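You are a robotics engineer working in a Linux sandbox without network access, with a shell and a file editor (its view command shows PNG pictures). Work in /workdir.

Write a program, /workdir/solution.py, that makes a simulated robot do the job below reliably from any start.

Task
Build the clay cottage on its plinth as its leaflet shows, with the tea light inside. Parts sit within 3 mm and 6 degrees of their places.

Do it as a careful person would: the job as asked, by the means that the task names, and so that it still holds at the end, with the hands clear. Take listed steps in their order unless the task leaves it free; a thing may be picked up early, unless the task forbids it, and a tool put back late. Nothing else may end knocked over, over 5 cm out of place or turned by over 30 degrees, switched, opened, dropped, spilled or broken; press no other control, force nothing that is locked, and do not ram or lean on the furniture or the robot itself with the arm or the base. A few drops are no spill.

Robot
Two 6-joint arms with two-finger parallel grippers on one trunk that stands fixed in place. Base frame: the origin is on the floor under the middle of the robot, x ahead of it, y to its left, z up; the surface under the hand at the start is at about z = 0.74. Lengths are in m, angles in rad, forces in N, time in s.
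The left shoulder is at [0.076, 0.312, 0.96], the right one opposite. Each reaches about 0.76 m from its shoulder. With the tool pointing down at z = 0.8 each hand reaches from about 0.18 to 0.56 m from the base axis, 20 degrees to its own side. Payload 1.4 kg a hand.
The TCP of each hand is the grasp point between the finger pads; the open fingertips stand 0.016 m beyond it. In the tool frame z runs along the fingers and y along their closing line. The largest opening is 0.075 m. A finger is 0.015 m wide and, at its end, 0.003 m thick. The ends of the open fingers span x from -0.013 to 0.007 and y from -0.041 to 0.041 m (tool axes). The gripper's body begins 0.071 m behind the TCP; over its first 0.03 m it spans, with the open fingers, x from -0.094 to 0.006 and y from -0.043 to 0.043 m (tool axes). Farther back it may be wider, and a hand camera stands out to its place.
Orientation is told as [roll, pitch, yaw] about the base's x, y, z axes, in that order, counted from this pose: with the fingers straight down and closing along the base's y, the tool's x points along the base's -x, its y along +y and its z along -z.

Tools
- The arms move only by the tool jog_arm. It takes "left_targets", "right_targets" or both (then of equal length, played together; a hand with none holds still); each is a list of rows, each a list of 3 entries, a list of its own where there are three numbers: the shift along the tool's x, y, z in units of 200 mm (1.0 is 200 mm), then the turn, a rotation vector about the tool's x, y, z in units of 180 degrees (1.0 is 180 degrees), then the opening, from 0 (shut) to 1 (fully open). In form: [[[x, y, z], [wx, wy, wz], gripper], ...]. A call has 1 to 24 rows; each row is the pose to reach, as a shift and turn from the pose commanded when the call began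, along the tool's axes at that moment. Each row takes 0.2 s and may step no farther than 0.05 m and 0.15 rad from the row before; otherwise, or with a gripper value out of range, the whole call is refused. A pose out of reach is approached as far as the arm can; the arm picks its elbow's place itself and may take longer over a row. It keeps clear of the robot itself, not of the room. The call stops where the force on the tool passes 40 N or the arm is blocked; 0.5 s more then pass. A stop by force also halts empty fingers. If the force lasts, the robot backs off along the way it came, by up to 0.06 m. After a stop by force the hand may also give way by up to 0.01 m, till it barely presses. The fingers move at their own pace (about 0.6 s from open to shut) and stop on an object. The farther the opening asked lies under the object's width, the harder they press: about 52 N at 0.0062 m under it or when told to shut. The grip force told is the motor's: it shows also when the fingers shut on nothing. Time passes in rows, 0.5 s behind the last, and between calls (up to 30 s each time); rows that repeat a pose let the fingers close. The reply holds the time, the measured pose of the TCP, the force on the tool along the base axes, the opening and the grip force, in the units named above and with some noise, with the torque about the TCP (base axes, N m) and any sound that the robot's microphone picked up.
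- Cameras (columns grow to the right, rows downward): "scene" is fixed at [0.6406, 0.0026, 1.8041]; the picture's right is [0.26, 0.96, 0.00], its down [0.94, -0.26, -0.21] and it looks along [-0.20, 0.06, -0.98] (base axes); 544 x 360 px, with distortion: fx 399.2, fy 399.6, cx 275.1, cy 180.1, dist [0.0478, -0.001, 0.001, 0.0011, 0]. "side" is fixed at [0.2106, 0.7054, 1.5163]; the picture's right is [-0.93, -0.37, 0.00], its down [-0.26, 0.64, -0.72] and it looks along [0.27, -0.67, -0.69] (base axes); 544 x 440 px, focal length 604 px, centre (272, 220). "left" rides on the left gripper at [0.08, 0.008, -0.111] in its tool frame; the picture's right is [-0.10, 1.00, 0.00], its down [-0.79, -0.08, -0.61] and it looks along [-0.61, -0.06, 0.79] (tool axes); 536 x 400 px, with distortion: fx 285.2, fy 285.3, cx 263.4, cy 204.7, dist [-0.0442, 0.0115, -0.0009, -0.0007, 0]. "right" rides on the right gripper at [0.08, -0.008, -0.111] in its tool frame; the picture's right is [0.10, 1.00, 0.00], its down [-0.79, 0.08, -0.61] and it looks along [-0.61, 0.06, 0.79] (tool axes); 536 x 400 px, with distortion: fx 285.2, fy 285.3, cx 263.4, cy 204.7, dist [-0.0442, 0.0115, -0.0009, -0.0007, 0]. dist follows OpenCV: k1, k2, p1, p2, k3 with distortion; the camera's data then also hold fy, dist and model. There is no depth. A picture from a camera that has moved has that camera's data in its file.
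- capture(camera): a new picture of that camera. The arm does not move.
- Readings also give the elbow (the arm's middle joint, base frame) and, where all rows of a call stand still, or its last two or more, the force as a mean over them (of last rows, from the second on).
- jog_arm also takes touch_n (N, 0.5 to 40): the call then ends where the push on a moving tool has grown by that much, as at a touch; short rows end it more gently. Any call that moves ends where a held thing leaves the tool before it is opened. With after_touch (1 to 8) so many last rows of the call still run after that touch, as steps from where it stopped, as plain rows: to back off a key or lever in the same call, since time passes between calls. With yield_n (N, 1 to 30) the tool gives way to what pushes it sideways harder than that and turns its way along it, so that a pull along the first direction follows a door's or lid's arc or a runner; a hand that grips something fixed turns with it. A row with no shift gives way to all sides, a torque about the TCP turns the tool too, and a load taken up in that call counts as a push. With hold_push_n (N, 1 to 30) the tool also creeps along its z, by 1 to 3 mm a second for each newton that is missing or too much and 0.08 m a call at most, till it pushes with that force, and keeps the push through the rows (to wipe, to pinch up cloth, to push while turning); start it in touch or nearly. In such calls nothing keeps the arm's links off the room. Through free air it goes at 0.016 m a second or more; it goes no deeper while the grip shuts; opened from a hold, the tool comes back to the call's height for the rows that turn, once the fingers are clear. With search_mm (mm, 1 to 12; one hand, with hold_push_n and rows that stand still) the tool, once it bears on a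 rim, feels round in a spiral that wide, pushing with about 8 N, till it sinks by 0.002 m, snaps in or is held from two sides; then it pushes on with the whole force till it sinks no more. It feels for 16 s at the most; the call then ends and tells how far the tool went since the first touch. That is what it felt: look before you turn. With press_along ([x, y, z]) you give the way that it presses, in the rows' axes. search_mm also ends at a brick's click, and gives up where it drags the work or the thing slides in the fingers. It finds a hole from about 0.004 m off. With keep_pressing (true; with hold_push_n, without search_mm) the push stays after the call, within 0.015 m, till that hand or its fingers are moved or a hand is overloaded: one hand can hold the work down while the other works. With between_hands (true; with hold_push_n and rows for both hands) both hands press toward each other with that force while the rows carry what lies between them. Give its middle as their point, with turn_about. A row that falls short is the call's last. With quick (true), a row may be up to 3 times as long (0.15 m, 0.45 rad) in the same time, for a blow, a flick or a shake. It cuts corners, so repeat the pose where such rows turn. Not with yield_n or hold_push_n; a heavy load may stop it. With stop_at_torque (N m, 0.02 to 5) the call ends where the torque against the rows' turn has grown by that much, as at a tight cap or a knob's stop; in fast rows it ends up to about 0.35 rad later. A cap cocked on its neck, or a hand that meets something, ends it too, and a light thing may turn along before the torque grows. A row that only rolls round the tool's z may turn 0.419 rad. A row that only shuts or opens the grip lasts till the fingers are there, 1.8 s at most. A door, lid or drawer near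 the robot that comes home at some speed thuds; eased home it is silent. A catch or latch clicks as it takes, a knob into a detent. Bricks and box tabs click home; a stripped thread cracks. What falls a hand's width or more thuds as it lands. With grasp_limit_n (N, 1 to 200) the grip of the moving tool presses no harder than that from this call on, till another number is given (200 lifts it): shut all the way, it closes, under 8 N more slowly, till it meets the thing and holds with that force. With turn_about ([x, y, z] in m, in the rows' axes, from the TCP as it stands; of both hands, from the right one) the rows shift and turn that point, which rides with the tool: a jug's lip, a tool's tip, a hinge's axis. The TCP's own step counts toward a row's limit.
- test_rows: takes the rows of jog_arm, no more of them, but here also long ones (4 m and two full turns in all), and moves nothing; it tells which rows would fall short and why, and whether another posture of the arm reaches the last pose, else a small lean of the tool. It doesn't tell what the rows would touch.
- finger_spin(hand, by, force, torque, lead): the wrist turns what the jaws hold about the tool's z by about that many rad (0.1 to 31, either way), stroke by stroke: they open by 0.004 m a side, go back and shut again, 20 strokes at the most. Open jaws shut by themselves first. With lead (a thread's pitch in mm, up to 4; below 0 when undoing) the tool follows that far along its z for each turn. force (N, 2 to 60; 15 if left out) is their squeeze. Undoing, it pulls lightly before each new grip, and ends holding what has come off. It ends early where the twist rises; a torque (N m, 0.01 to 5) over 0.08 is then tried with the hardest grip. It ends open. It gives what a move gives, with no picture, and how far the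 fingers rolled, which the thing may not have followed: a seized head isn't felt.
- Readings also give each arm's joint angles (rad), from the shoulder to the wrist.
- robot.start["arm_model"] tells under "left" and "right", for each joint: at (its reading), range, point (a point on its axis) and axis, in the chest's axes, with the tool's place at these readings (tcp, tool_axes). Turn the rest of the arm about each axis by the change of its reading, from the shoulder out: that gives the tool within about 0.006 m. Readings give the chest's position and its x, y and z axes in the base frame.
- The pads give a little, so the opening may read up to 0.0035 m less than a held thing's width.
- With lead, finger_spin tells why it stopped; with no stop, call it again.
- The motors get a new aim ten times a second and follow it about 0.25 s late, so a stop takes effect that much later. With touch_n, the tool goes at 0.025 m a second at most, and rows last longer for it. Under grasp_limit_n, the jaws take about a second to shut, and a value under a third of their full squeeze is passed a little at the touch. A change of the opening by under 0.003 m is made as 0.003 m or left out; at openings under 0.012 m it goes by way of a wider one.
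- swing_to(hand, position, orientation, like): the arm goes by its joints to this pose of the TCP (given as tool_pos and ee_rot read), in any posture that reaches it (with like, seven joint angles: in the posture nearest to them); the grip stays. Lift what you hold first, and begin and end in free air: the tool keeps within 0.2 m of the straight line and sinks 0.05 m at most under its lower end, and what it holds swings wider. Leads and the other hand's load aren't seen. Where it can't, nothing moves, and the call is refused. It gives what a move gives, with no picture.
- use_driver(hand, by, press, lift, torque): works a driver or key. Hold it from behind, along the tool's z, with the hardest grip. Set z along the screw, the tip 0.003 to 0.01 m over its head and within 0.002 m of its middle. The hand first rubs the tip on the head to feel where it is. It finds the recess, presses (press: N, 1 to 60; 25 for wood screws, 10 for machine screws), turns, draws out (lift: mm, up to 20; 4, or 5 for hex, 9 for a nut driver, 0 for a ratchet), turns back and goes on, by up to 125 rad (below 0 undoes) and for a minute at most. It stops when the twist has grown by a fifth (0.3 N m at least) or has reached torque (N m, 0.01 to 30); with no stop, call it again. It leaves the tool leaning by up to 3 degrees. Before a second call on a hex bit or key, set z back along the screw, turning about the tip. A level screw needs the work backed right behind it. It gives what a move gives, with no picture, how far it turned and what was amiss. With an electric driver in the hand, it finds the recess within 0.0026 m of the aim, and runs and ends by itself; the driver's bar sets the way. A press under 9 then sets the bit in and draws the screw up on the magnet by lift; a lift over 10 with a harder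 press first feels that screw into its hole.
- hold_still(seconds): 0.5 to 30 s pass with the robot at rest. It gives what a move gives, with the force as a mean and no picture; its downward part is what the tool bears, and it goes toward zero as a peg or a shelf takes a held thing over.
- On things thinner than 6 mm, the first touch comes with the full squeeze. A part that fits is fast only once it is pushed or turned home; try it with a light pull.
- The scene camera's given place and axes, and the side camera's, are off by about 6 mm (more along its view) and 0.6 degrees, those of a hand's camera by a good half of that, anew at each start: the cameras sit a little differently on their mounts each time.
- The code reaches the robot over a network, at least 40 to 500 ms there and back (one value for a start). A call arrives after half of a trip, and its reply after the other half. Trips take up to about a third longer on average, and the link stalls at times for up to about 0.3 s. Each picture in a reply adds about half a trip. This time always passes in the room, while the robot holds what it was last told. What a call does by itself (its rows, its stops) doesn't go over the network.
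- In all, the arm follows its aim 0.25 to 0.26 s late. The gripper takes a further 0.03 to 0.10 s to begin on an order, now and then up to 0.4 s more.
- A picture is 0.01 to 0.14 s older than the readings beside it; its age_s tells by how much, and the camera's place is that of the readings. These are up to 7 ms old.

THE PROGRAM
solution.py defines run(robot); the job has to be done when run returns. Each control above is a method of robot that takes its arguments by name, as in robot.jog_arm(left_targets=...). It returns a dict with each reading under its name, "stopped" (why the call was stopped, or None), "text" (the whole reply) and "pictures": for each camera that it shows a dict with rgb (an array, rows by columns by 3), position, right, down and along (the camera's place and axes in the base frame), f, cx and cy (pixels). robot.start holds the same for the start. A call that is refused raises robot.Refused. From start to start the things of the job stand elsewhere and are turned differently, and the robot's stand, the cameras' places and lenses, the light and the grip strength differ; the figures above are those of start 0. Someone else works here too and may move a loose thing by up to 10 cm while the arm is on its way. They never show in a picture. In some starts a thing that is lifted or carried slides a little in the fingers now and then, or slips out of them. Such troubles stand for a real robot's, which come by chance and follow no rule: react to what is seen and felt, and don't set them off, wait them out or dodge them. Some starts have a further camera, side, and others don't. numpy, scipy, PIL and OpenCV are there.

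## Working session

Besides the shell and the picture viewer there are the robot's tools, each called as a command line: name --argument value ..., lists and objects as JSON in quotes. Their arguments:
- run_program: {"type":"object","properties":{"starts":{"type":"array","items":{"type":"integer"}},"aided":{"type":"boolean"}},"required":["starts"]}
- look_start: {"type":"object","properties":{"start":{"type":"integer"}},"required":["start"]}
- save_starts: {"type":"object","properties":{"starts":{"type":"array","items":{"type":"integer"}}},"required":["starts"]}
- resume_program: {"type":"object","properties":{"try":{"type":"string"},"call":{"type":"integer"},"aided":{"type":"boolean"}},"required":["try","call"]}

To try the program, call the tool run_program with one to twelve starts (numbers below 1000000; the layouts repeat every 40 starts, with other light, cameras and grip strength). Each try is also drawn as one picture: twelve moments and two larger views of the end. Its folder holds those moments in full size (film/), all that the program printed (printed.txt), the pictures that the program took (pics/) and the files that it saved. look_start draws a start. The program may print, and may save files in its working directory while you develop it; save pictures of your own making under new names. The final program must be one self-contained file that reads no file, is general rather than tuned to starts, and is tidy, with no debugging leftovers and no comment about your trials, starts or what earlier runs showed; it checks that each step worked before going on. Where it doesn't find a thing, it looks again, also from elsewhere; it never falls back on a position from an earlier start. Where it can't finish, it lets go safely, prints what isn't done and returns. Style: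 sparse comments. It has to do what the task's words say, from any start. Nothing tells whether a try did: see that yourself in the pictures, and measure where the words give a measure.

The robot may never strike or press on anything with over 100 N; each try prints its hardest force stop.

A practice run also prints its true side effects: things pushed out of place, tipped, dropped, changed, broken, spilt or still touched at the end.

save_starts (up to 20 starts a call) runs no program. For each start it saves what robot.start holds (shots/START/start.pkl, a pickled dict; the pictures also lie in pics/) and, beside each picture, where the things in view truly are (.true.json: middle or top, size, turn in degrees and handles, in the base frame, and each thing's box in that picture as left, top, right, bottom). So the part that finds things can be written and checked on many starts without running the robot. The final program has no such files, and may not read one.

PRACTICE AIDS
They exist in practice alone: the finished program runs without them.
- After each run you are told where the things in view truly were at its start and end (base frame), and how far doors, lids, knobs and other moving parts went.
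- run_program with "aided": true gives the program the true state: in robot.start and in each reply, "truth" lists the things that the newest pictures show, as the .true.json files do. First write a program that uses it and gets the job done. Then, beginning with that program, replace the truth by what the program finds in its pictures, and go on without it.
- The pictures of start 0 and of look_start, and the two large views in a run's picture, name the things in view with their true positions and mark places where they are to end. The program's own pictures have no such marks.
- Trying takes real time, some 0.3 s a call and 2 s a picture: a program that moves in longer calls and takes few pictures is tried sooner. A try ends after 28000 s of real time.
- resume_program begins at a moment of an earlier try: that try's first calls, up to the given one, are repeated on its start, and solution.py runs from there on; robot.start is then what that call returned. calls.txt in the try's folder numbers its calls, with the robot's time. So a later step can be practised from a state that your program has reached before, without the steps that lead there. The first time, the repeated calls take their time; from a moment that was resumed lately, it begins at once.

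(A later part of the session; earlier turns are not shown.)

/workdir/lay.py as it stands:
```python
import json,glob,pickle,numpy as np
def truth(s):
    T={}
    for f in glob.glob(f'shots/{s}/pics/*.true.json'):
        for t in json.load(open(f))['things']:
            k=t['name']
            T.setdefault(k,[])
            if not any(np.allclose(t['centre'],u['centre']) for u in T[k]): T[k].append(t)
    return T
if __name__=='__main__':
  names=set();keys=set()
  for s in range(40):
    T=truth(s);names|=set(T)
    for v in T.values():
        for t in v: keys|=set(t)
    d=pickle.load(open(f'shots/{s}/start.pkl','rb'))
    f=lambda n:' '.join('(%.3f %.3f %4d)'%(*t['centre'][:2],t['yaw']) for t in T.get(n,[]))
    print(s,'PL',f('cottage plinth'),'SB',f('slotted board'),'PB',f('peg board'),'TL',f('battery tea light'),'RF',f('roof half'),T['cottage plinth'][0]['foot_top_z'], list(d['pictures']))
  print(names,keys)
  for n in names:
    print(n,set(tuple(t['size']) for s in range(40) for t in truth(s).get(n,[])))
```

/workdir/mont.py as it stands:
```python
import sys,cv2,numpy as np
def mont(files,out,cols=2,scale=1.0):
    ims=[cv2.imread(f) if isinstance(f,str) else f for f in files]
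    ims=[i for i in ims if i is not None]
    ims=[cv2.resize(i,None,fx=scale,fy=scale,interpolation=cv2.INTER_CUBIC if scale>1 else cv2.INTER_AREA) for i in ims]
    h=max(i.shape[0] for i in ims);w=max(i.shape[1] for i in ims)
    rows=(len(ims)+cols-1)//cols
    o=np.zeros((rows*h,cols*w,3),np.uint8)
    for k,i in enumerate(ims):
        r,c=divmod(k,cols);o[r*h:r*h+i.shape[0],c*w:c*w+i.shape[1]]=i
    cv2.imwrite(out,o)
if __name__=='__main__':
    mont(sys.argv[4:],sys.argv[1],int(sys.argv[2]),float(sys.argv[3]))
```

View /workdir/v/a.png

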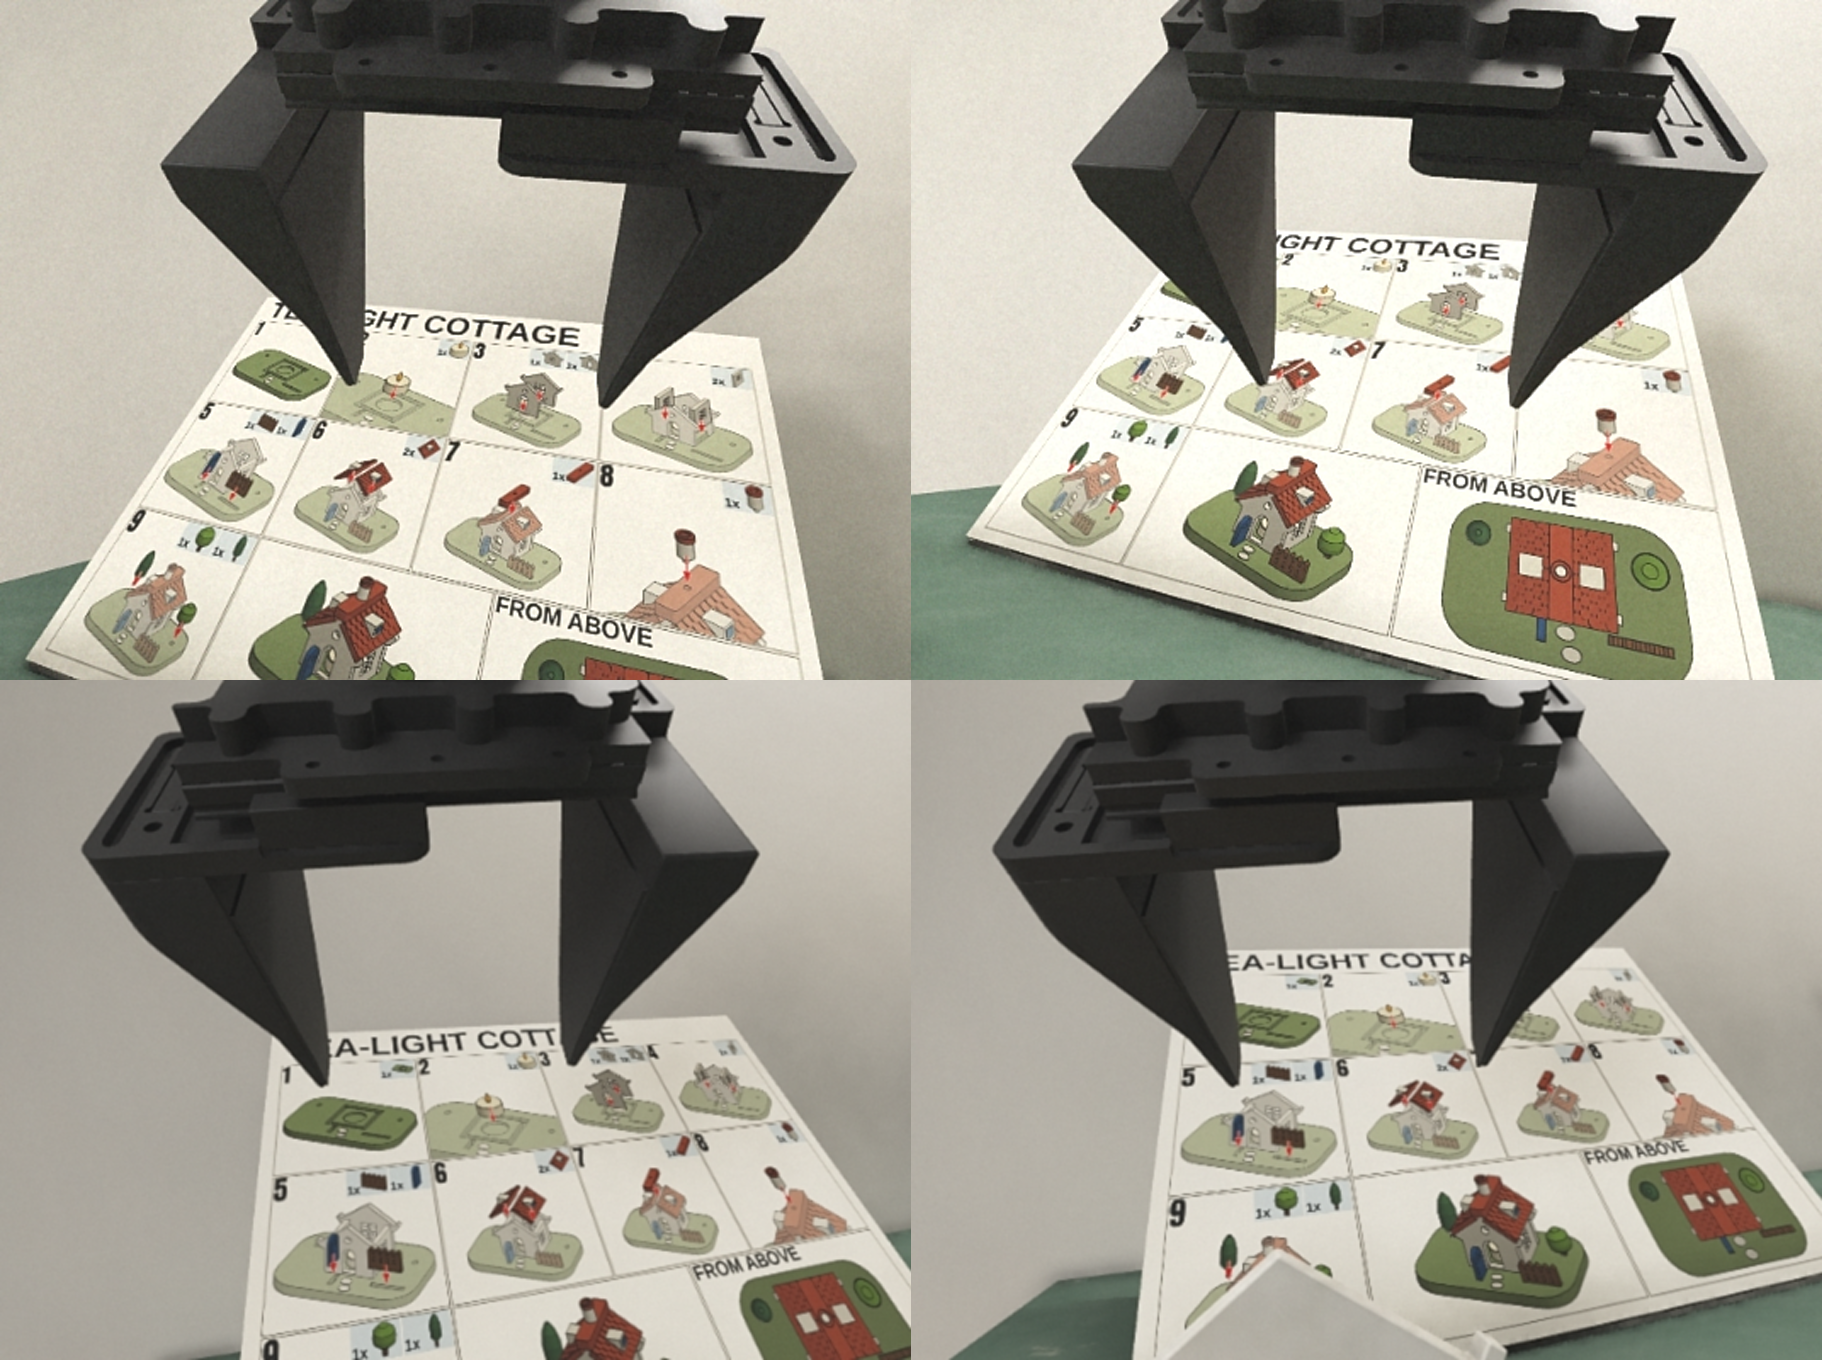

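View /workdir/v/b.png

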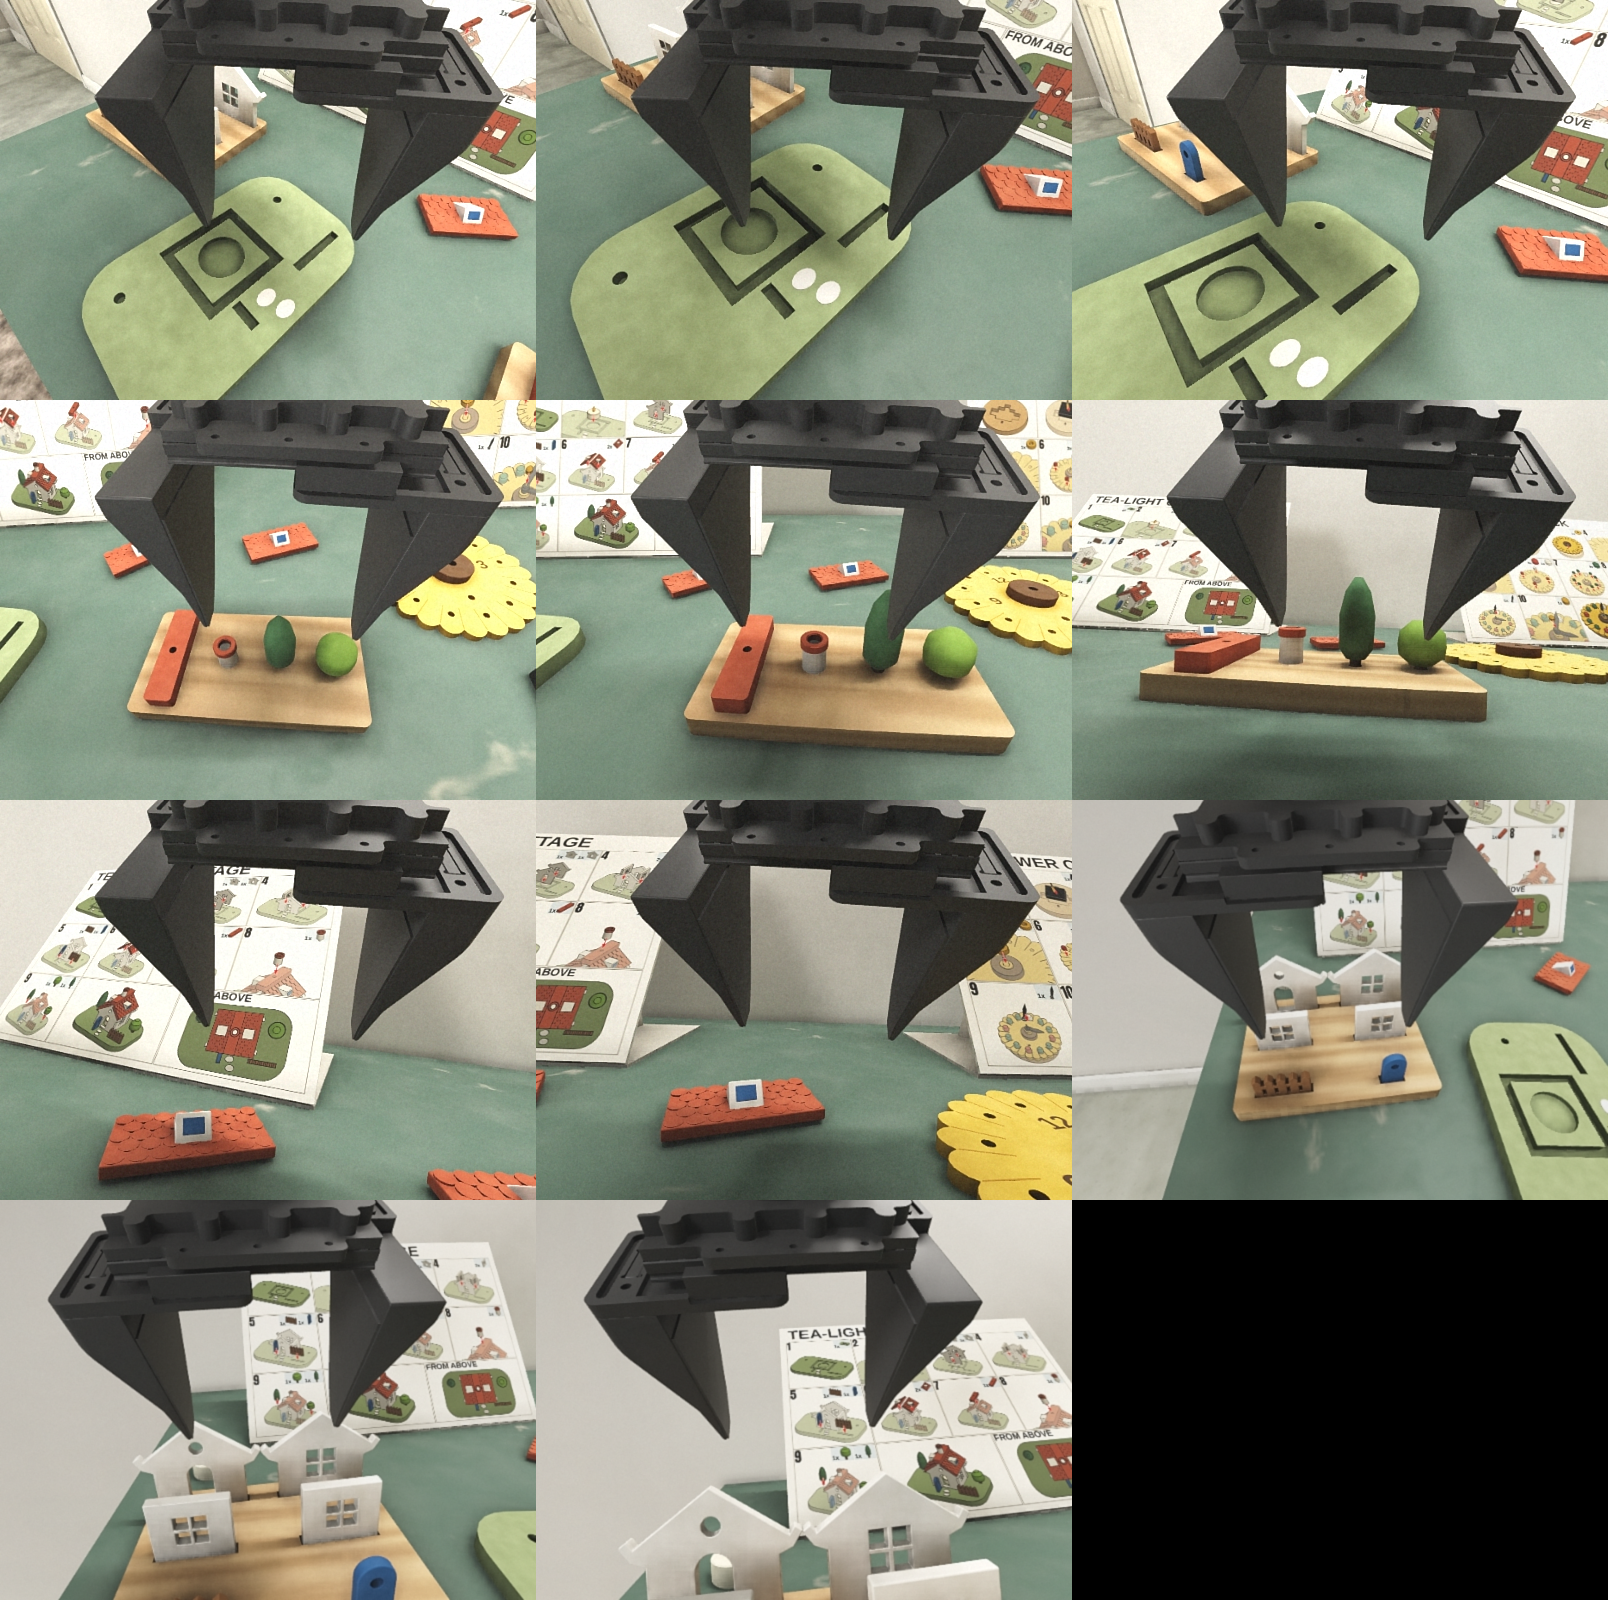

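```bash
cd /workdir
python3 - <<'E'
import pickle,numpy as np
from scipy.spatial.transform import Rotation as Rot
np.set_printoptions(precision=4,suppress=True,linewidth=150)
rv=lambda v:Rot.from_rotvec(v).as_matrix()
for side in ['left','right']:
  P=[];A=[];T=[];RR=[]
  for s in range(40):
    m=pickle.load(open(f'shots/{s}/start.pkl','rb'))['arm_model'][side]
    q=np.array(m['at']);pt=np.array(m['point']);ax=np.array(m['axis']);tcp=np.array(m['tcp']);R=np.array(m['tool_axes']).T
    for j in range(7):
        if j==2: continue
        a=ax[j]/np.linalg.norm(ax[j]);Q=rv(-a*q[j]);o=pt[j].copy()
        pt[j+1:]=(pt[j+1:]-o)@Q.T+o;ax[j+1:]=ax[j+1:]@Q.T;tcp=Q@(tcp-o)+o;R=Q@R
    P.append(pt);A.append(ax);T.append(tcp);RR.append(R)
  print(side);print(np.c_[np.mean(P,0),np.mean(A,0)].round(5));print(np.std(P,0).max(),np.std(A,0).max());print(np.mean(T,0),np.std(T,0));print(np.mean(RR,0))
E
```

```text
left
[[ 0.06    0.3    -0.0409  0.      0.     -1.    ]
 [ 0.08    0.3    -0.     -0.      1.      0.    ]
 [ 0.08    0.3    -0.      0.      0.      0.    ]
 [ 0.08    0.3     0.264  -0.      1.      0.    ]
 [ 0.02    0.3     0.509  -0.      1.      0.    ]
 [-0.0195  0.3     0.583  -1.      0.      0.    ]
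 [ 0.02    0.2647  0.583  -0.      1.      0.    ]]
6.702303475836955e-05 9.682281278169605e-05
[0.064  0.1337 0.583 ] [0.0001 0.     0.0001]
[[ 1. -0.  0.]
 [ 0. -0. -1.]
 [ 0.  1. -0.]]
right
[[ 0.06   -0.3    -0.0409  0.      0.      1.    ]
 [ 0.08   -0.3    -0.     -0.      1.      0.    ]
 [ 0.08   -0.3    -0.      0.      0.      0.    ]
 [ 0.08   -0.3     0.264  -0.      1.     -0.    ]
 [ 0.02   -0.3     0.509  -0.      1.     -0.    ]
 [-0.0195 -0.3     0.583   1.      0.     -0.    ]
 [ 0.02   -0.2647  0.583  -0.      1.      0.    ]]
7.690169374535119e-05 9.941084840084945e-05
[ 0.064  -0.1337  0.583 ] [0.0001 0.0001 0.0001]
[[ 1. -0. -0.]
 [ 0.  0.  1.]
 [-0. -1.  0.]]
```

```bash
cd /workdir; cat > src/kin0.py <<'E'
import numpy as np, cv2, pickle, time
from scipy.spatial.transform import Rotation as Rot
np.set_printoptions(precision=4,suppress=True,linewidth=170)
R0=np.diag([-1.,1,-1])
def rv(v): return cv2.Rodrigues(np.array(v,float))[0]
def logr(R): return Rot.from_matrix(R).as_rotvec()
def rz(a): c,s=np.cos(a),np.sin(a);return np.array([[c,-s,0],[s,c,0],[0,0,1.]])
def ry(a): c,s=np.cos(a),np.sin(a);return np.array([[c,0,s],[0,1.,0],[-s,0,c]])
def rx(a): c,s=np.cos(a),np.sin(a);return np.array([[1.,0,0],[0,c,-s],[0,s,c]])
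def rpy(e): return rz(e[2])@ry(e[1])@rx(e[0])@R0
def pose(p=(0,0,0),R=None):
    T=np.eye(4);T[:3,3]=p
    if R is not None: T[:3,:3]=R
    return T
def inv(T): return pose(-T[:3,:3].T@T[:3,3],T[:3,:3].T)
def tool(p,yaw=0,pitch=0,roll=0): return pose(p,rz(np.radians(yaw))@ry(-np.radians(pitch))@rx(np.radians(roll))@R0)
SG={'left':1,'right':-1}
LO=np.array([-2.583,-1.536,0.035,-1.536,0.035,-2.059]);HI=np.array([3.019,2.059,3.054,1.536,3.107,2.059])
def frames(s,q):
    F=[pose((0.06,0.3*s,0.96),rz(-s*q[0]))]
    F.append(F[-1]@pose((0.02,0,0),ry(q[1])))
    F.append(F[-1]@pose((0,0,0.264),ry(q[2])))
    F.append(F[-1]@pose((-0.06,0,0.245),ry(q[3])))
    F.append(F[-1]@pose((0,0,0.074),rx(-s*q[4])))
    F.append(F[-1]@pose((0,0,0),ry(q[5])))
    F.append(F[-1]@pose((0.044,-0.1663*s,0),np.array([[1.,0,0],[0,0,-s],[0,s,0]])))
    return F
def fk(s,q): return frames(s,q)[-1]
def ik(s,T):
    R=T[:3,:3];W=T[:3,3]-R@[0.044,0,0.1663]-[0.06,0.3*s,0.96]
    az=np.arctan2(W[1],W[0])
    M=rz(-az)@R@np.array([[1.,0,0],[0,0,s],[0,-s,0]])
    q5=np.arccos(np.clip(M[1,1],-1,1))
    th=np.arctan2(-s*M[0,1],-s*M[2,1]);q6=np.arctan2(-s*M[1,0],s*M[1,2])
    th=(th+np.pi/2)%(2*np.pi)-np.pi/2
    x=np.hypot(W[0],W[1])-0.02-0.074*np.sin(th);z=W[2]-0.074*np.cos(th)
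    a,b,o=0.264,np.hypot(0.06,0.245),np.arctan2(0.06,0.245)
    c=(x*x+z*z-a*a-b*b)/(2*a*b)
    if abs(c)>=1: return None
    e=np.arccos(c);q2=np.arctan2(x,z)-np.arctan2(b*np.sin(e),a+b*c)
    q=np.array([-s*az,q2,e+o,th-q2-e-o,q5,q6])
    return q if np.all(q>LO) and np.all(q<HI) else None
def axes(s): return np.array([[0,0,-s],[0,1,0],[0,1,0],[0,1,0],[-s,0,0],[0,1,0]],float)
def jac(s,q):
    F=frames(s,q);p=F[-1][:3,3];A=axes(s);J=np.zeros((6,6))
    for j in range(6):
        a=F[j][:3,:3]@A[j];J[:3,j]=np.cross(a,p-F[j][:3,3]);J[3:,j]=a
    return J
def qread(r,side): return np.delete(np.array(r[side+'_joint angles']),2)
def tread(r,side): return pose(r[side+'_tool_pos'],rpy(r[side+'_ee_rot']))
class Arm:
    def __init__(s,robot,side):
        s.r=robot;s.side=side;s.s=SG[side];s.last=robot.start;s.T=tread(s.last,side);s.g=1.0
    def rows(s,Ts,gs):
        I=inv(s.T);return [[list((I@T)[:3,3]/0.2),list(logr((I@T)[:3,:3])/np.pi),float(g)] for T,g in zip(Ts,gs)]
    def play(s,Ts,gs=None,**kw):
        gs=gs or [s.g]*len(Ts)
        for i in range(0,len(Ts),24):
            s.last=s.r.jog_arm(**{s.side+'_targets':s.rows(Ts[i:i+24],gs[i:i+24])},**kw)
            s.T=Ts[i:i+24][-1];s.g=gs[i:i+24][-1]
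            if s.last['stopped']: print('STOP',s.last['stopped']);break
        return s.last
    def line(s,T,step=0.035,rstep=0.13):
        d=T[:3,3]-s.T[:3,3];w=logr(s.T[:3,:3].T@T[:3,:3])
        n=max(1,int(np.ceil(max(np.linalg.norm(d)/step,np.linalg.norm(w)/rstep))))
        return [pose(s.T[:3,3]+d*k/n,s.T[:3,:3]@rv(w*k/n)) for k in range(1,n+1)]
    def go(s,T,g=None,hold=0,step=0.035,**kw):
        if g is not None: s.g=g
        Ts=s.line(T,step)
        if any(ik(s.s,t) is None for t in Ts): print('unreachable',s.side,T[:3,3]);return None
        return s.play(Ts+[T]*hold,**kw)
    def swing(s,T):
        e=Rot.from_matrix(T[:3,:3]@R0).as_euler('xyz')
        s.last=s.r.swing_to(hand=s.side,position=list(T[:3,3]),orientation=list(e));s.T=T
        return s.last
E
python3 - <<'E'
exec(open('/workdir/src/kin0.py').read())
for s in range(0,40,8):
    d=pickle.load(open(f'/workdir/shots/{s}/start.pkl','rb'))
    for side in SG:
        q=qread(d,side);T=tread(d,side);F=fk(SG[side],q)
        p=d['pictures'][side];C=pose(p['position'],np.c_[p['right'],p['down'],p['along']]);X=inv(T)@C
        print(((F-T)[:3,3]*1000),ik(SG[side],T)-q, X[:3,3],X[:3,:3].T.ravel())
E
cat > exp/e2.py <<'E'
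def run(robot):
    A=Arm(robot,'right');L=Arm(robot,'left')
    log=[]
    def rec(a,tag):
        log.append((tag,a.side,a.T.copy(),{k:v for k,v in a.last.items() if k not in('pictures','truth')}))
    A.swing(tool([0.35,-0.45,0.95],0,10));print(A.last['text']);rec(A,'sw')
    L.swing(tool([0.45,0.1,0.88],-30,10));rec(L,'sw')
    q0=ik(1,L.T)
    for j in range(6):
        for d in [1,2,3,4,5,7,9,12,15,20,19,18,16,14,12,10,8,6,4,2,0,-3,-6,-10,-20,0]:
            q=q0.copy();q[j]+=d*0.002
            L.play([fk(1,q)]);rec(L,('j',j,d))
    for k in range(3):
        L.last=robot.hold_still(seconds=2);rec(L,'hold')
    rng=np.random.default_rng(0)
    for k in range(60):
        sc=[0.003,0.01,0.03][k%3]
        q=q0+rng.normal(size=6)*sc
        L.go(fk(1,q));rec(L,'r')
    pickle.dump(log,open('log.pkl','wb'))
E
cat src/kin0.py exp/e2.py > solution.py
```

```text
[-0.158   0.2528 -0.0767] [ 0.0013  0.0006 -0.0008  0.0011  0.0003  0.0002] [ 0.0809  0.0069 -0.1105] [-0.0975  0.9952 -0.0012 -0.7866 -0.0779 -0.6125 -0.6096 -0.0588  0.7904]
[-0.0205  0.5065  0.0643] [-0.0019  0.0004  0.      0.0012 -0.0011  0.0001] [ 0.0794 -0.0079 -0.1107] [ 0.0972  0.9952 -0.001  -0.7865  0.0762 -0.6129 -0.6098  0.0604  0.7903]
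[-0.168   0.1362 -0.2805] [-0.0003 -0.0012  0.0001 -0.0002 -0.002  -0.0004] [ 0.0803  0.007  -0.1109] [-0.0963  0.9954 -0.0022 -0.7877 -0.0776 -0.6111 -0.6084 -0.0572  0.7916]
[0.2546 0.2999 0.3593] [ 0.0001  0.0015 -0.0001  0.0018  0.0004 -0.0008] [ 0.0799 -0.0075 -0.1108] [ 0.0968  0.9953 -0.0018 -0.7864  0.0754 -0.613  -0.6099  0.0607  0.7902]
[-0.0966 -0.0586  0.0183] [ 0.0004  0.0006 -0.0005  0.0004  0.0002 -0.0017] [ 0.0799  0.0067 -0.1107] [-0.0974  0.9952 -0.0004 -0.7877 -0.0773 -0.6112 -0.6083 -0.0594  0.7914]
[ 0.1527 -0.2427 -0.1536] [ 0.0004 -0.0011  0.0007 -0.001  -0.0008  0.0004] [ 0.0797 -0.007  -0.111 ] [ 0.0977  0.9952  0.0003 -0.787   0.0775 -0.612  -0.6091  0.0596  0.7909]
[-0.027   0.2413  0.0375] [ 0.0006  0.0012 -0.001   0.0008 -0.0004  0.0006] [ 0.081   0.0081 -0.1105] [-0.098   0.9951  0.001  -0.7868 -0.0769 -0.6125 -0.6095 -0.0608  0.7905]
[ 0.3415 -0.0447 -0.2941] [ 0.0008 -0.0022  0.0018 -0.0011  0.     -0.0001] [ 0.0803 -0.0087 -0.1111] [ 0.096   0.9954  0.0014 -0.7877  0.0768 -0.6111 -0.6085  0.0576  0.7916]
[-0.4694  0.2464  0.2059] [ 0.0015 -0.0002  0.001  -0.0016 -0.     -0.0006] [ 0.0805  0.0069 -0.1111] [-0.0966  0.9953  0.0004 -0.7865 -0.076  -0.6128 -0.6099 -0.0595  0.7901]
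[-0.1121  0.1841  0.0769] [-0.0014 -0.0009  0.0016 -0.0011 -0.0012  0.0006] [ 0.0794 -0.0079 -0.111 ] [ 0.0973  0.9952  0.0009 -0.7863  0.0775 -0.6129 -0.6101  0.0589  0.7902]
```

run_program --starts '[0]'

```text
start 0: the program ran to its end; ended at 225 s after 221 calls; force stops 0; side effects: none; picture: runs/005_start0/film.png
truly, at the start (base frame, m): cottage plinth middle [0.441, 0.046, 0.747], turned -8.0 degrees; doorway gable middle [0.599, 0.304, 0.789], turned -88.0 degrees; window gable middle [0.601, 0.199, 0.789], turned -88.0 degrees; side wall middle [0.544, 0.302, 0.773], turned -88.0 degrees; side wall middle [0.547, 0.198, 0.773], turned -88.0 degrees; clay door middle [0.492, 0.196, 0.768], turned -88.0 degrees; clay fence middle [0.489, 0.3, 0.763], turned -88.0 degrees; roof half middle [0.644, -0.097, 0.752], turned -143.0 degrees; roof half middle [0.652, -0.275, 0.752], turned -162.0 degrees; roof ridge middle [0.483, -0.181, 0.756], turned -94.0 degrees; chimney middle [0.479, -0.228, 0.763], turned -94.0 degrees; poplar tree middle [0.476, -0.273, 0.78], turned -94.0 degrees; round tree middle [0.472, -0.318, 0.766], turned -94.0 degrees; battery tea light middle [0.671, 0.309, 0.758], turned -79.0 degrees; peg board middle [0.478, -0.248, 0.747], turned -94.0 degrees; slotted board middle [0.545, 0.25, 0.747], turned -88.0 degrees
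truly, at the end (base frame, m): cottage plinth middle [0.441, 0.046, 0.747], turned -8.0 degrees; doorway gable middle [0.599, 0.304, 0.789], turned -88.0 degrees; window gable middle [0.601, 0.199, 0.789], turned -88.0 degrees; side wall middle [0.544, 0.302, 0.773], turned -88.0 degrees; side wall middle [0.547, 0.198, 0.773], turned -88.0 degrees; clay door middle [0.492, 0.196, 0.768], turned -88.0 degrees; clay fence middle [0.489, 0.3, 0.763], turned -88.0 degrees; roof half middle [0.644, -0.097, 0.752], turned -143.0 degrees; roof half middle [0.652, -0.275, 0.752], turned -162.0 degrees; roof ridge middle [0.483, -0.181, 0.756], turned -94.0 degrees; chimney middle [0.479, -0.228, 0.763], turned -94.0 degrees; poplar tree middle [0.476, -0.273, 0.78], turned -94.0 degrees; round tree middle [0.472, -0.318, 0.766], turned -94.0 degrees; battery tea light middle [0.671, 0.309, 0.758], turned -79.0 degrees; clock movement middle [0.442, -0.511, 0.774], turned -98.0 degrees; slotted board middle [0.545, 0.25, 0.747], turned -88.0 degrees
t: 1.5
left_tool_pos: [0.2505, 0.4772, 0.9604]
left_ee_rot: [0.019, 0.002, 0.001]
left_ft_force: [0.5, 0.0, -0.2]
left_wrist_torque: [0.05, -0.02, 0.0]
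left_grip_width: 0.0749
left_grip_force: 0.0
left_joint angles: [-0.639, 0.077, 0.0, 1.824, 1.23, 1.587, -0.637]
left_elbow: [0.0932, 0.324, 1.223]
right_tool_pos: [0.351, -0.4512, 0.949]
right_ee_rot: [-0.005, -0.169, -0.003]
right_ft_force: [1.1, 0.0, -0.6]
right_wrist_torque: [-0.05, -0.03, -0.03]
right_grip_width: 0.0749
right_grip_force: 0.0
right_joint angles: [-0.456, 0.225, 0.0, 1.681, 1.082, 1.503, -0.447]
right_elbow: [0.1311, -0.3349, 1.217]
chest position: [0.0002, -0.0, 0.96]
chest axes: [[1.0, -0.0001, 0.0], [0.0001, 1.0, 0.0], [0.0, 0.0, 1.0]]
```

```bash
cd /workdir; python3 - <<'E'
exec(open('/workdir/src/kin0.py').read())
log=pickle.load(open('runs/005_start0/log.pkl','rb'))
for j in range(6):
    c=[];m=[]
    for tag,side,T,r in log:
        if isinstance(tag,tuple) and tag[1]==j:
            c.append(ik(1,T)[j]);m.append(qread(r,side)[j])
    c=np.array(c);m=np.array(m)
    print(j,'cmd',((c-c[-1])*1000).round().astype(int));print('  err',((m-c)*1000).round().astype(int))
prev=None
for tag,side,T,r in log[-63:-30]:
    q=ik(1,T);m=qread(r,side)
    if prev is not None: print(tag,r['t'],((q-prev)*1000).round().astype(int),((m-q)*1000).round().astype(int),r['left_ft_force'])
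    prev=m
E
```

```text
0 cmd [  2   4   6   8  10  14  18  24  30  40  38  36  32  28  24  20  16  12   8   4   0  -6 -12 -20 -40   0]
  err [ 1  3  1 -1 -3 -2 -3 -3 -2 -2  0  2  3  3  2  2  1  0  2  3  3  4  3  2  3 -4]
1 cmd [  2   4   6   8  10  14  18  24  30  40  38  36  32  28  24  20  16  12   8   4   0  -6 -12 -20 -40   0]
  err [ -2  -4  -6  -7  -3  -7 -10 -12 -11  -9  -7  -5  -1   3   7  11   6  10  11  11   7   7  10   9  10 -14]
2 cmd [  2   4   6   8  10  14  18  24  30  40  38  36  32  28  24  20  16  12   8   4   0  -6 -12 -20 -40   0]
  err [ 7 14  8  6  6  4  5  6 11  8  6  8  0 -1  6  3 -5  4  8  2 -1 -6 -7 -1  0  0]
3 cmd [  2   4   6   8  10  14  18  24  30  40  38  36  32  28  24  20  16  12   8   4   0  -6 -12 -20 -40   0]
  err [-3 -7 -7 -9  3 -1 -7 -9 -3 -1 -1 -4  2  1  5 -3  2  1  3  6  3  5  4  5  9 -6]
4 cmd [  2   4   6   8  10  14  18  24  30  40  38  36  32  28  24  20  16  12   8   4   0  -6 -12 -20 -40   0]
  err [ -4  -6  -2  -6  -8  -7 -11  -8 -11  -7  -7  -5  -1  -3   2  -1   5   4   4   5   2   6   2   3   3  -7]
5 cmd [  2   4   6   8  10  14  18  24  30  40  38  36  32  28  24  20  16  12   8   4   0  -6 -12 -20 -40   0]
  err [-2 -4 -6 -8 -5 -9 -8 -3 -4 -5 -3 -1  1  0  4  3  5  5  4  1  2  2  1  2  3 -7]
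hold 161.4 [ 2 -1  3 -1  3  7] [-2  1 -3  1 -3 -7] [0.5, 0.3, -0.4]
hold 164.1 [ 2 -1  3 -1  3  7] [-2  1 -3  1 -3 -7] [0.0, -0.7, -0.2]
r 165.1 [ 3 -2  5 -1  2  8] [-3  2  4 -3 -2 -8] [1.1, -0.2, -0.1]
r 166.1 [ 15   8 -13 -10  -3   7] [-3 -2  0  7  1 -2] [-2.1, 0.7, -0.1]
r 167.3 [-79 -14 -31 -16 -11  -8] [ 1  8 10 -2  0  3] [0.0, -0.5, -1.1]
r 168.5 [70  2 27 28 14  8] [-2 -3  5 -7 -5 -5] [3.1, -1.3, 0.5]
r 169.6 [  9   1 -12  -6   3   6] [-4  2  0  3 -5  0] [-4.0, 1.7, -0.7]
r 170.5 [-35 -10   3  22  16   8] [ 2  7 -3  1 -5  2] [4.5, -1.6, 0.2]
r 171.6 [ 26  -1  10 -13  -5  -8] [ -5   1 -10  13  -6   1] [2.8, -2.1, 0.7]
r 172.5 [ 21   8  10 -20  24  14] [-4 -5 -3  2 -4 -3] [-0.2, 0.0, 0.0]
r 173.5 [ 44  36  11 -35 -11   3] [-7  1 -6  4  2 -2] [0.3, -0.8, 0.6]
r 174.5 [-50 -39  -3  34  -5 -19] [ 1 14  1 -5 -2  2] [0.3, -0.8, -1.1]
r 175.4 [ -2 -27  15  -2   9  -3] [ 0  8 -4 -5 -4  1] [1.3, -1.9, 0.0]
r 176.4 [ 52  43   6 -56   2  22] [-3  1 -6  7 -2  1] [-0.2, 1.1, 0.9]
r 177.3 [-42 -42  -8  55  -2 -19] [ -3  19 -10   5  -1  -2] [-2.0, 1.3, -0.7]
r 178.3 [  1   3   7  -8   0 -11] [-1 -1 -3  1  0  2] [-0.2, -0.1, 0.4]
r 179.3 [-38   0  18  45 -19  59] [ -2   3 -13   0   1  -5] [-2.1, 2.1, -0.2]
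r 180.3 [ 40 -18  -6 -41  22 -42] [-6 15 -5  8 -4  4] [2.3, -0.4, -0.7]
r 181.3 [  8 -25  -7 -20   8   2] [ -8  16 -17  15  -5  -2] [-3.8, 1.6, -0.9]
r 182.2 [  2 -42  57 -40 -21  11] [-3  9 -6  3 -2 -8] [1.6, -0.9, 0.9]
r 183.2 [  1  24 -22  36  23 -10] [-1 -3 -3  3 -7 -2] [-3.6, 1.5, -1.1]
r 184.2 [14 -6 19  4 16 13] [-2  6 -7  1 -4 -6] [-1.2, 0.7, 0.6]
r 185.2 [ 19  27  -5 -51  -9 -29] [-3 -6  4  4  4  8] [0.2, -0.8, 1.0]
r 186.2 [-25 -18  -8  36  -3  16] [ 0  4 11 -8 -2 -2] [0.1, -0.1, -0.6]
r 187.1 [ 8  8 -9 21 19 13] [-3 -8  7 -9 -3 -4] [0.7, -0.4, 1.1]
r 188.1 [-72  32   3  11   1   4] [ 1 -1 -6  5 -3 -4] [-3.5, 1.1, 0.2]
r 189.2 [ 71 -37 -10 -18 -11  -4] [-1 11 -4  7  0  2] [-1.4, 0.5, -0.9]
r 190.3 [ -2  -9   1 -11   2 -20] [ 2  7 -5  9  0  3] [-2.6, 1.9, -0.7]
r 191.3 [  9 -11 -22 -76  16   3] [-2  6  5  3 -7  2] [-3.0, 2.2, -1.3]
r 192.3 [-8 -4 36 69 -8  2] [ 2  1  2 -6  3  1] [4.0, -2.2, -0.5]
r 193.3 [16  9  3  6  6  7] [-2 -8  3 -6 -5  4] [1.8, -0.6, 0.3]
r 194.2 [  4  -6 -57  37 -63 -15] [ 0  8  6 -6  2  4] [-2.8, 1.1, -0.9]
```

```bash
cd /workdir; cat >> src/kin0.py <<'E'
def camx(s):
    R=np.array([[-0.0972*s,0.9953,0],[-0.7868,-0.0769*s,-0.6124],[-0.6095,-0.0595*s,0.7905]]).T
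    u,_,v=np.linalg.svd(R);return pose((0.08,0.0077*s,-0.111),u@v)
def lookat(s,pt,dist,yaw,pitch,roll=0,up=12):
    T=tool([0,0,0],yaw,pitch,roll);C=T@camx(s)
    d=C[:3,:3]@[0,-np.sin(np.radians(up)),np.cos(np.radians(up))]
    T[:3,3]=np.array(pt)-d*dist-C[:3,3];return T
def lowest(T):
    P=np.array([[0,0.041,0.016],[0,-0.041,0.016],[-0.094,0.06,-0.06],[-0.094,-0.06,-0.06],[0.1,0,-0.1],[0,0.07,-0.06],[0,-0.07,-0.06]])
    return (P@T[:3,:3].T+T[:3,3])[:,2].min()
def jmove(a,T,zsafe=0.9):
    q0=ik(a.s,a.T);q1=ik(a.s,T)
    n=int(np.ceil(max(np.abs(q1-q0).max()/0.07,np.linalg.norm(T[:3,3]-a.T[:3,3])/0.025,1)))
    Ts=[fk(a.s,q0+(q1-q0)*k/n) for k in range(1,n+1)]
    return a.play(Ts)
E
cat > exp/e3.py <<'E'
def run(robot):
    A=Arm(robot,'right');L=Arm(robot,'left')
    log=[]
    tr={}
    for t in robot.start['truth']: tr.setdefault(t['name'],[]).append(t)
    def cap(a,tag):
        r=robot.capture(camera=a.side);log.append((tag,a.side,a.T.copy(),{k:v for k,v in a.last.items() if k not in('pictures','truth')},r['pictures'][a.side]))
    def park(a): jmove(a,tool([0.27,0.42*a.s,0.97],0,10))
    rng=np.random.default_rng(1)
    def tour(a,pt,n,tag,dist,zmin,pr=(-30,35)):
        C=[]
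        for k in range(5000):
            T=lookat(a.s,np.array(pt)+rng.normal(size=3)*[0.01,0.01,0],rng.uniform(*dist),rng.uniform(-130,130),rng.uniform(*pr),rng.uniform(-15,15))
            q=ik(a.s,T)
            if q is not None and q[2]>0.6 and abs(q[3])<1.45 and abs(q[5])<1.95 and lowest(T)>zmin: C.append((q[5],T))
            if len(C)==n: break
        for _,T in sorted(C,key=lambda c:c[0]):
            jmove(a,T);cap(a,tag)
        park(a)
    park(A);park(L)
    pl=[0.367,0.064,0.754]
    tour(L,pl,24,'plinth',(0.15,0.3),0.785)
    tour(A,pl,16,'plinth',(0.15,0.3),0.785)
    tour(L,[0.433,0.312,0.77],12,'slot',(0.2,0.3),0.85)
    tour(A,[0.31,-0.186,0.76],10,'peg',(0.18,0.28),0.835)
    tour(A,[0.442,-0.173,0.75],10,'roof',(0.15,0.22),0.79)
    pickle.dump(log,open('log.pkl','wb'))
E
cat src/kin0.py exp/e3.py > solution.py
```

```text
(no output)
```

run_program --starts '[38]' --aided true

```text
start 38: the program ran to its end; ended at 233 s after 156 calls; force stops 0; side effects: none; picture: runs/006_start38/film.png
truly, at the start (base frame, m): cottage plinth middle [0.367, 0.064, 0.747], turned 83.0 degrees; doorway gable middle [0.474, 0.376, 0.789], turned -77.0 degrees; window gable middle [0.498, 0.274, 0.789], turned -77.0 degrees; side wall middle [0.421, 0.363, 0.773], turned -77.0 degrees; side wall middle [0.444, 0.262, 0.773], turned -77.0 degrees; clay door middle [0.391, 0.249, 0.768], turned -77.0 degrees; clay fence middle [0.367, 0.35, 0.763], turned -77.0 degrees; roof half middle [0.559, -0.204, 0.752], turned 107.0 degrees; roof half middle [0.442, -0.173, 0.752], turned 177.0 degrees; roof ridge middle [0.309, -0.119, 0.756], turned -89.0 degrees; chimney middle [0.309, -0.166, 0.763], turned -89.0 degrees; poplar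 tree middle [0.31, -0.211, 0.78], turned -89.0 degrees; round tree middle [0.31, -0.256, 0.766], turned -89.0 degrees; battery tea light middle [0.234, 0.114, 0.758], turned 120.0 degrees; peg board middle [0.31, -0.186, 0.747], turned -89.0 degrees; slotted board middle [0.433, 0.312, 0.747], turned -77.0 degrees
truly, at the end (base frame, m): cottage plinth middle [0.367, 0.064, 0.747], turned 83.0 degrees; doorway gable middle [0.474, 0.376, 0.789], turned -77.0 degrees; window gable middle [0.498, 0.274, 0.789], turned -77.0 degrees; side wall middle [0.421, 0.363, 0.773], turned -77.0 degrees; side wall middle [0.444, 0.262, 0.773], turned -77.0 degrees; clay door middle [0.391, 0.249, 0.768], turned -77.0 degrees; clay fence middle [0.367, 0.35, 0.763], turned -77.0 degrees; roof half middle [0.559, -0.204, 0.752], turned 107.0 degrees; roof half middle [0.442, -0.173, 0.752], turned 177.0 degrees; roof ridge middle [0.309, -0.119, 0.756], turned -89.0 degrees; chimney middle [0.309, -0.166, 0.763], turned -89.0 degrees; poplar tree middle [0.31, -0.211, 0.78], turned -89.0 degrees; round tree middle [0.31, -0.256, 0.766], turned -89.0 degrees; battery tea light middle [0.234, 0.114, 0.758], turned 120.0 degrees; slotted board middle [0.433, 0.312, 0.747], turned -77.0 degrees; clock movement middle [0.292, -0.461, 0.774], turned -98.0 degrees
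```

```bash
cd /workdir; python3 - <<'E'
import pickle,glob,cv2
from mont import mont
log=pickle.load(open(sorted(glob.glob('runs/*_start38/log.pkl'))[-1],'rb'))
ims=[]
for i,l in enumerate(log):
    im=l[4]['rgb'][::-1,::-1,::-1].copy();cv2.putText(im,str(i),(5,30),0,1,(0,0,255),2);ims.append(im)
mont(ims[:40],'v/a.png',8,0.42);mont(ims[40:],'v/b.png',6,0.55)
E
```

```text
(no output)
```

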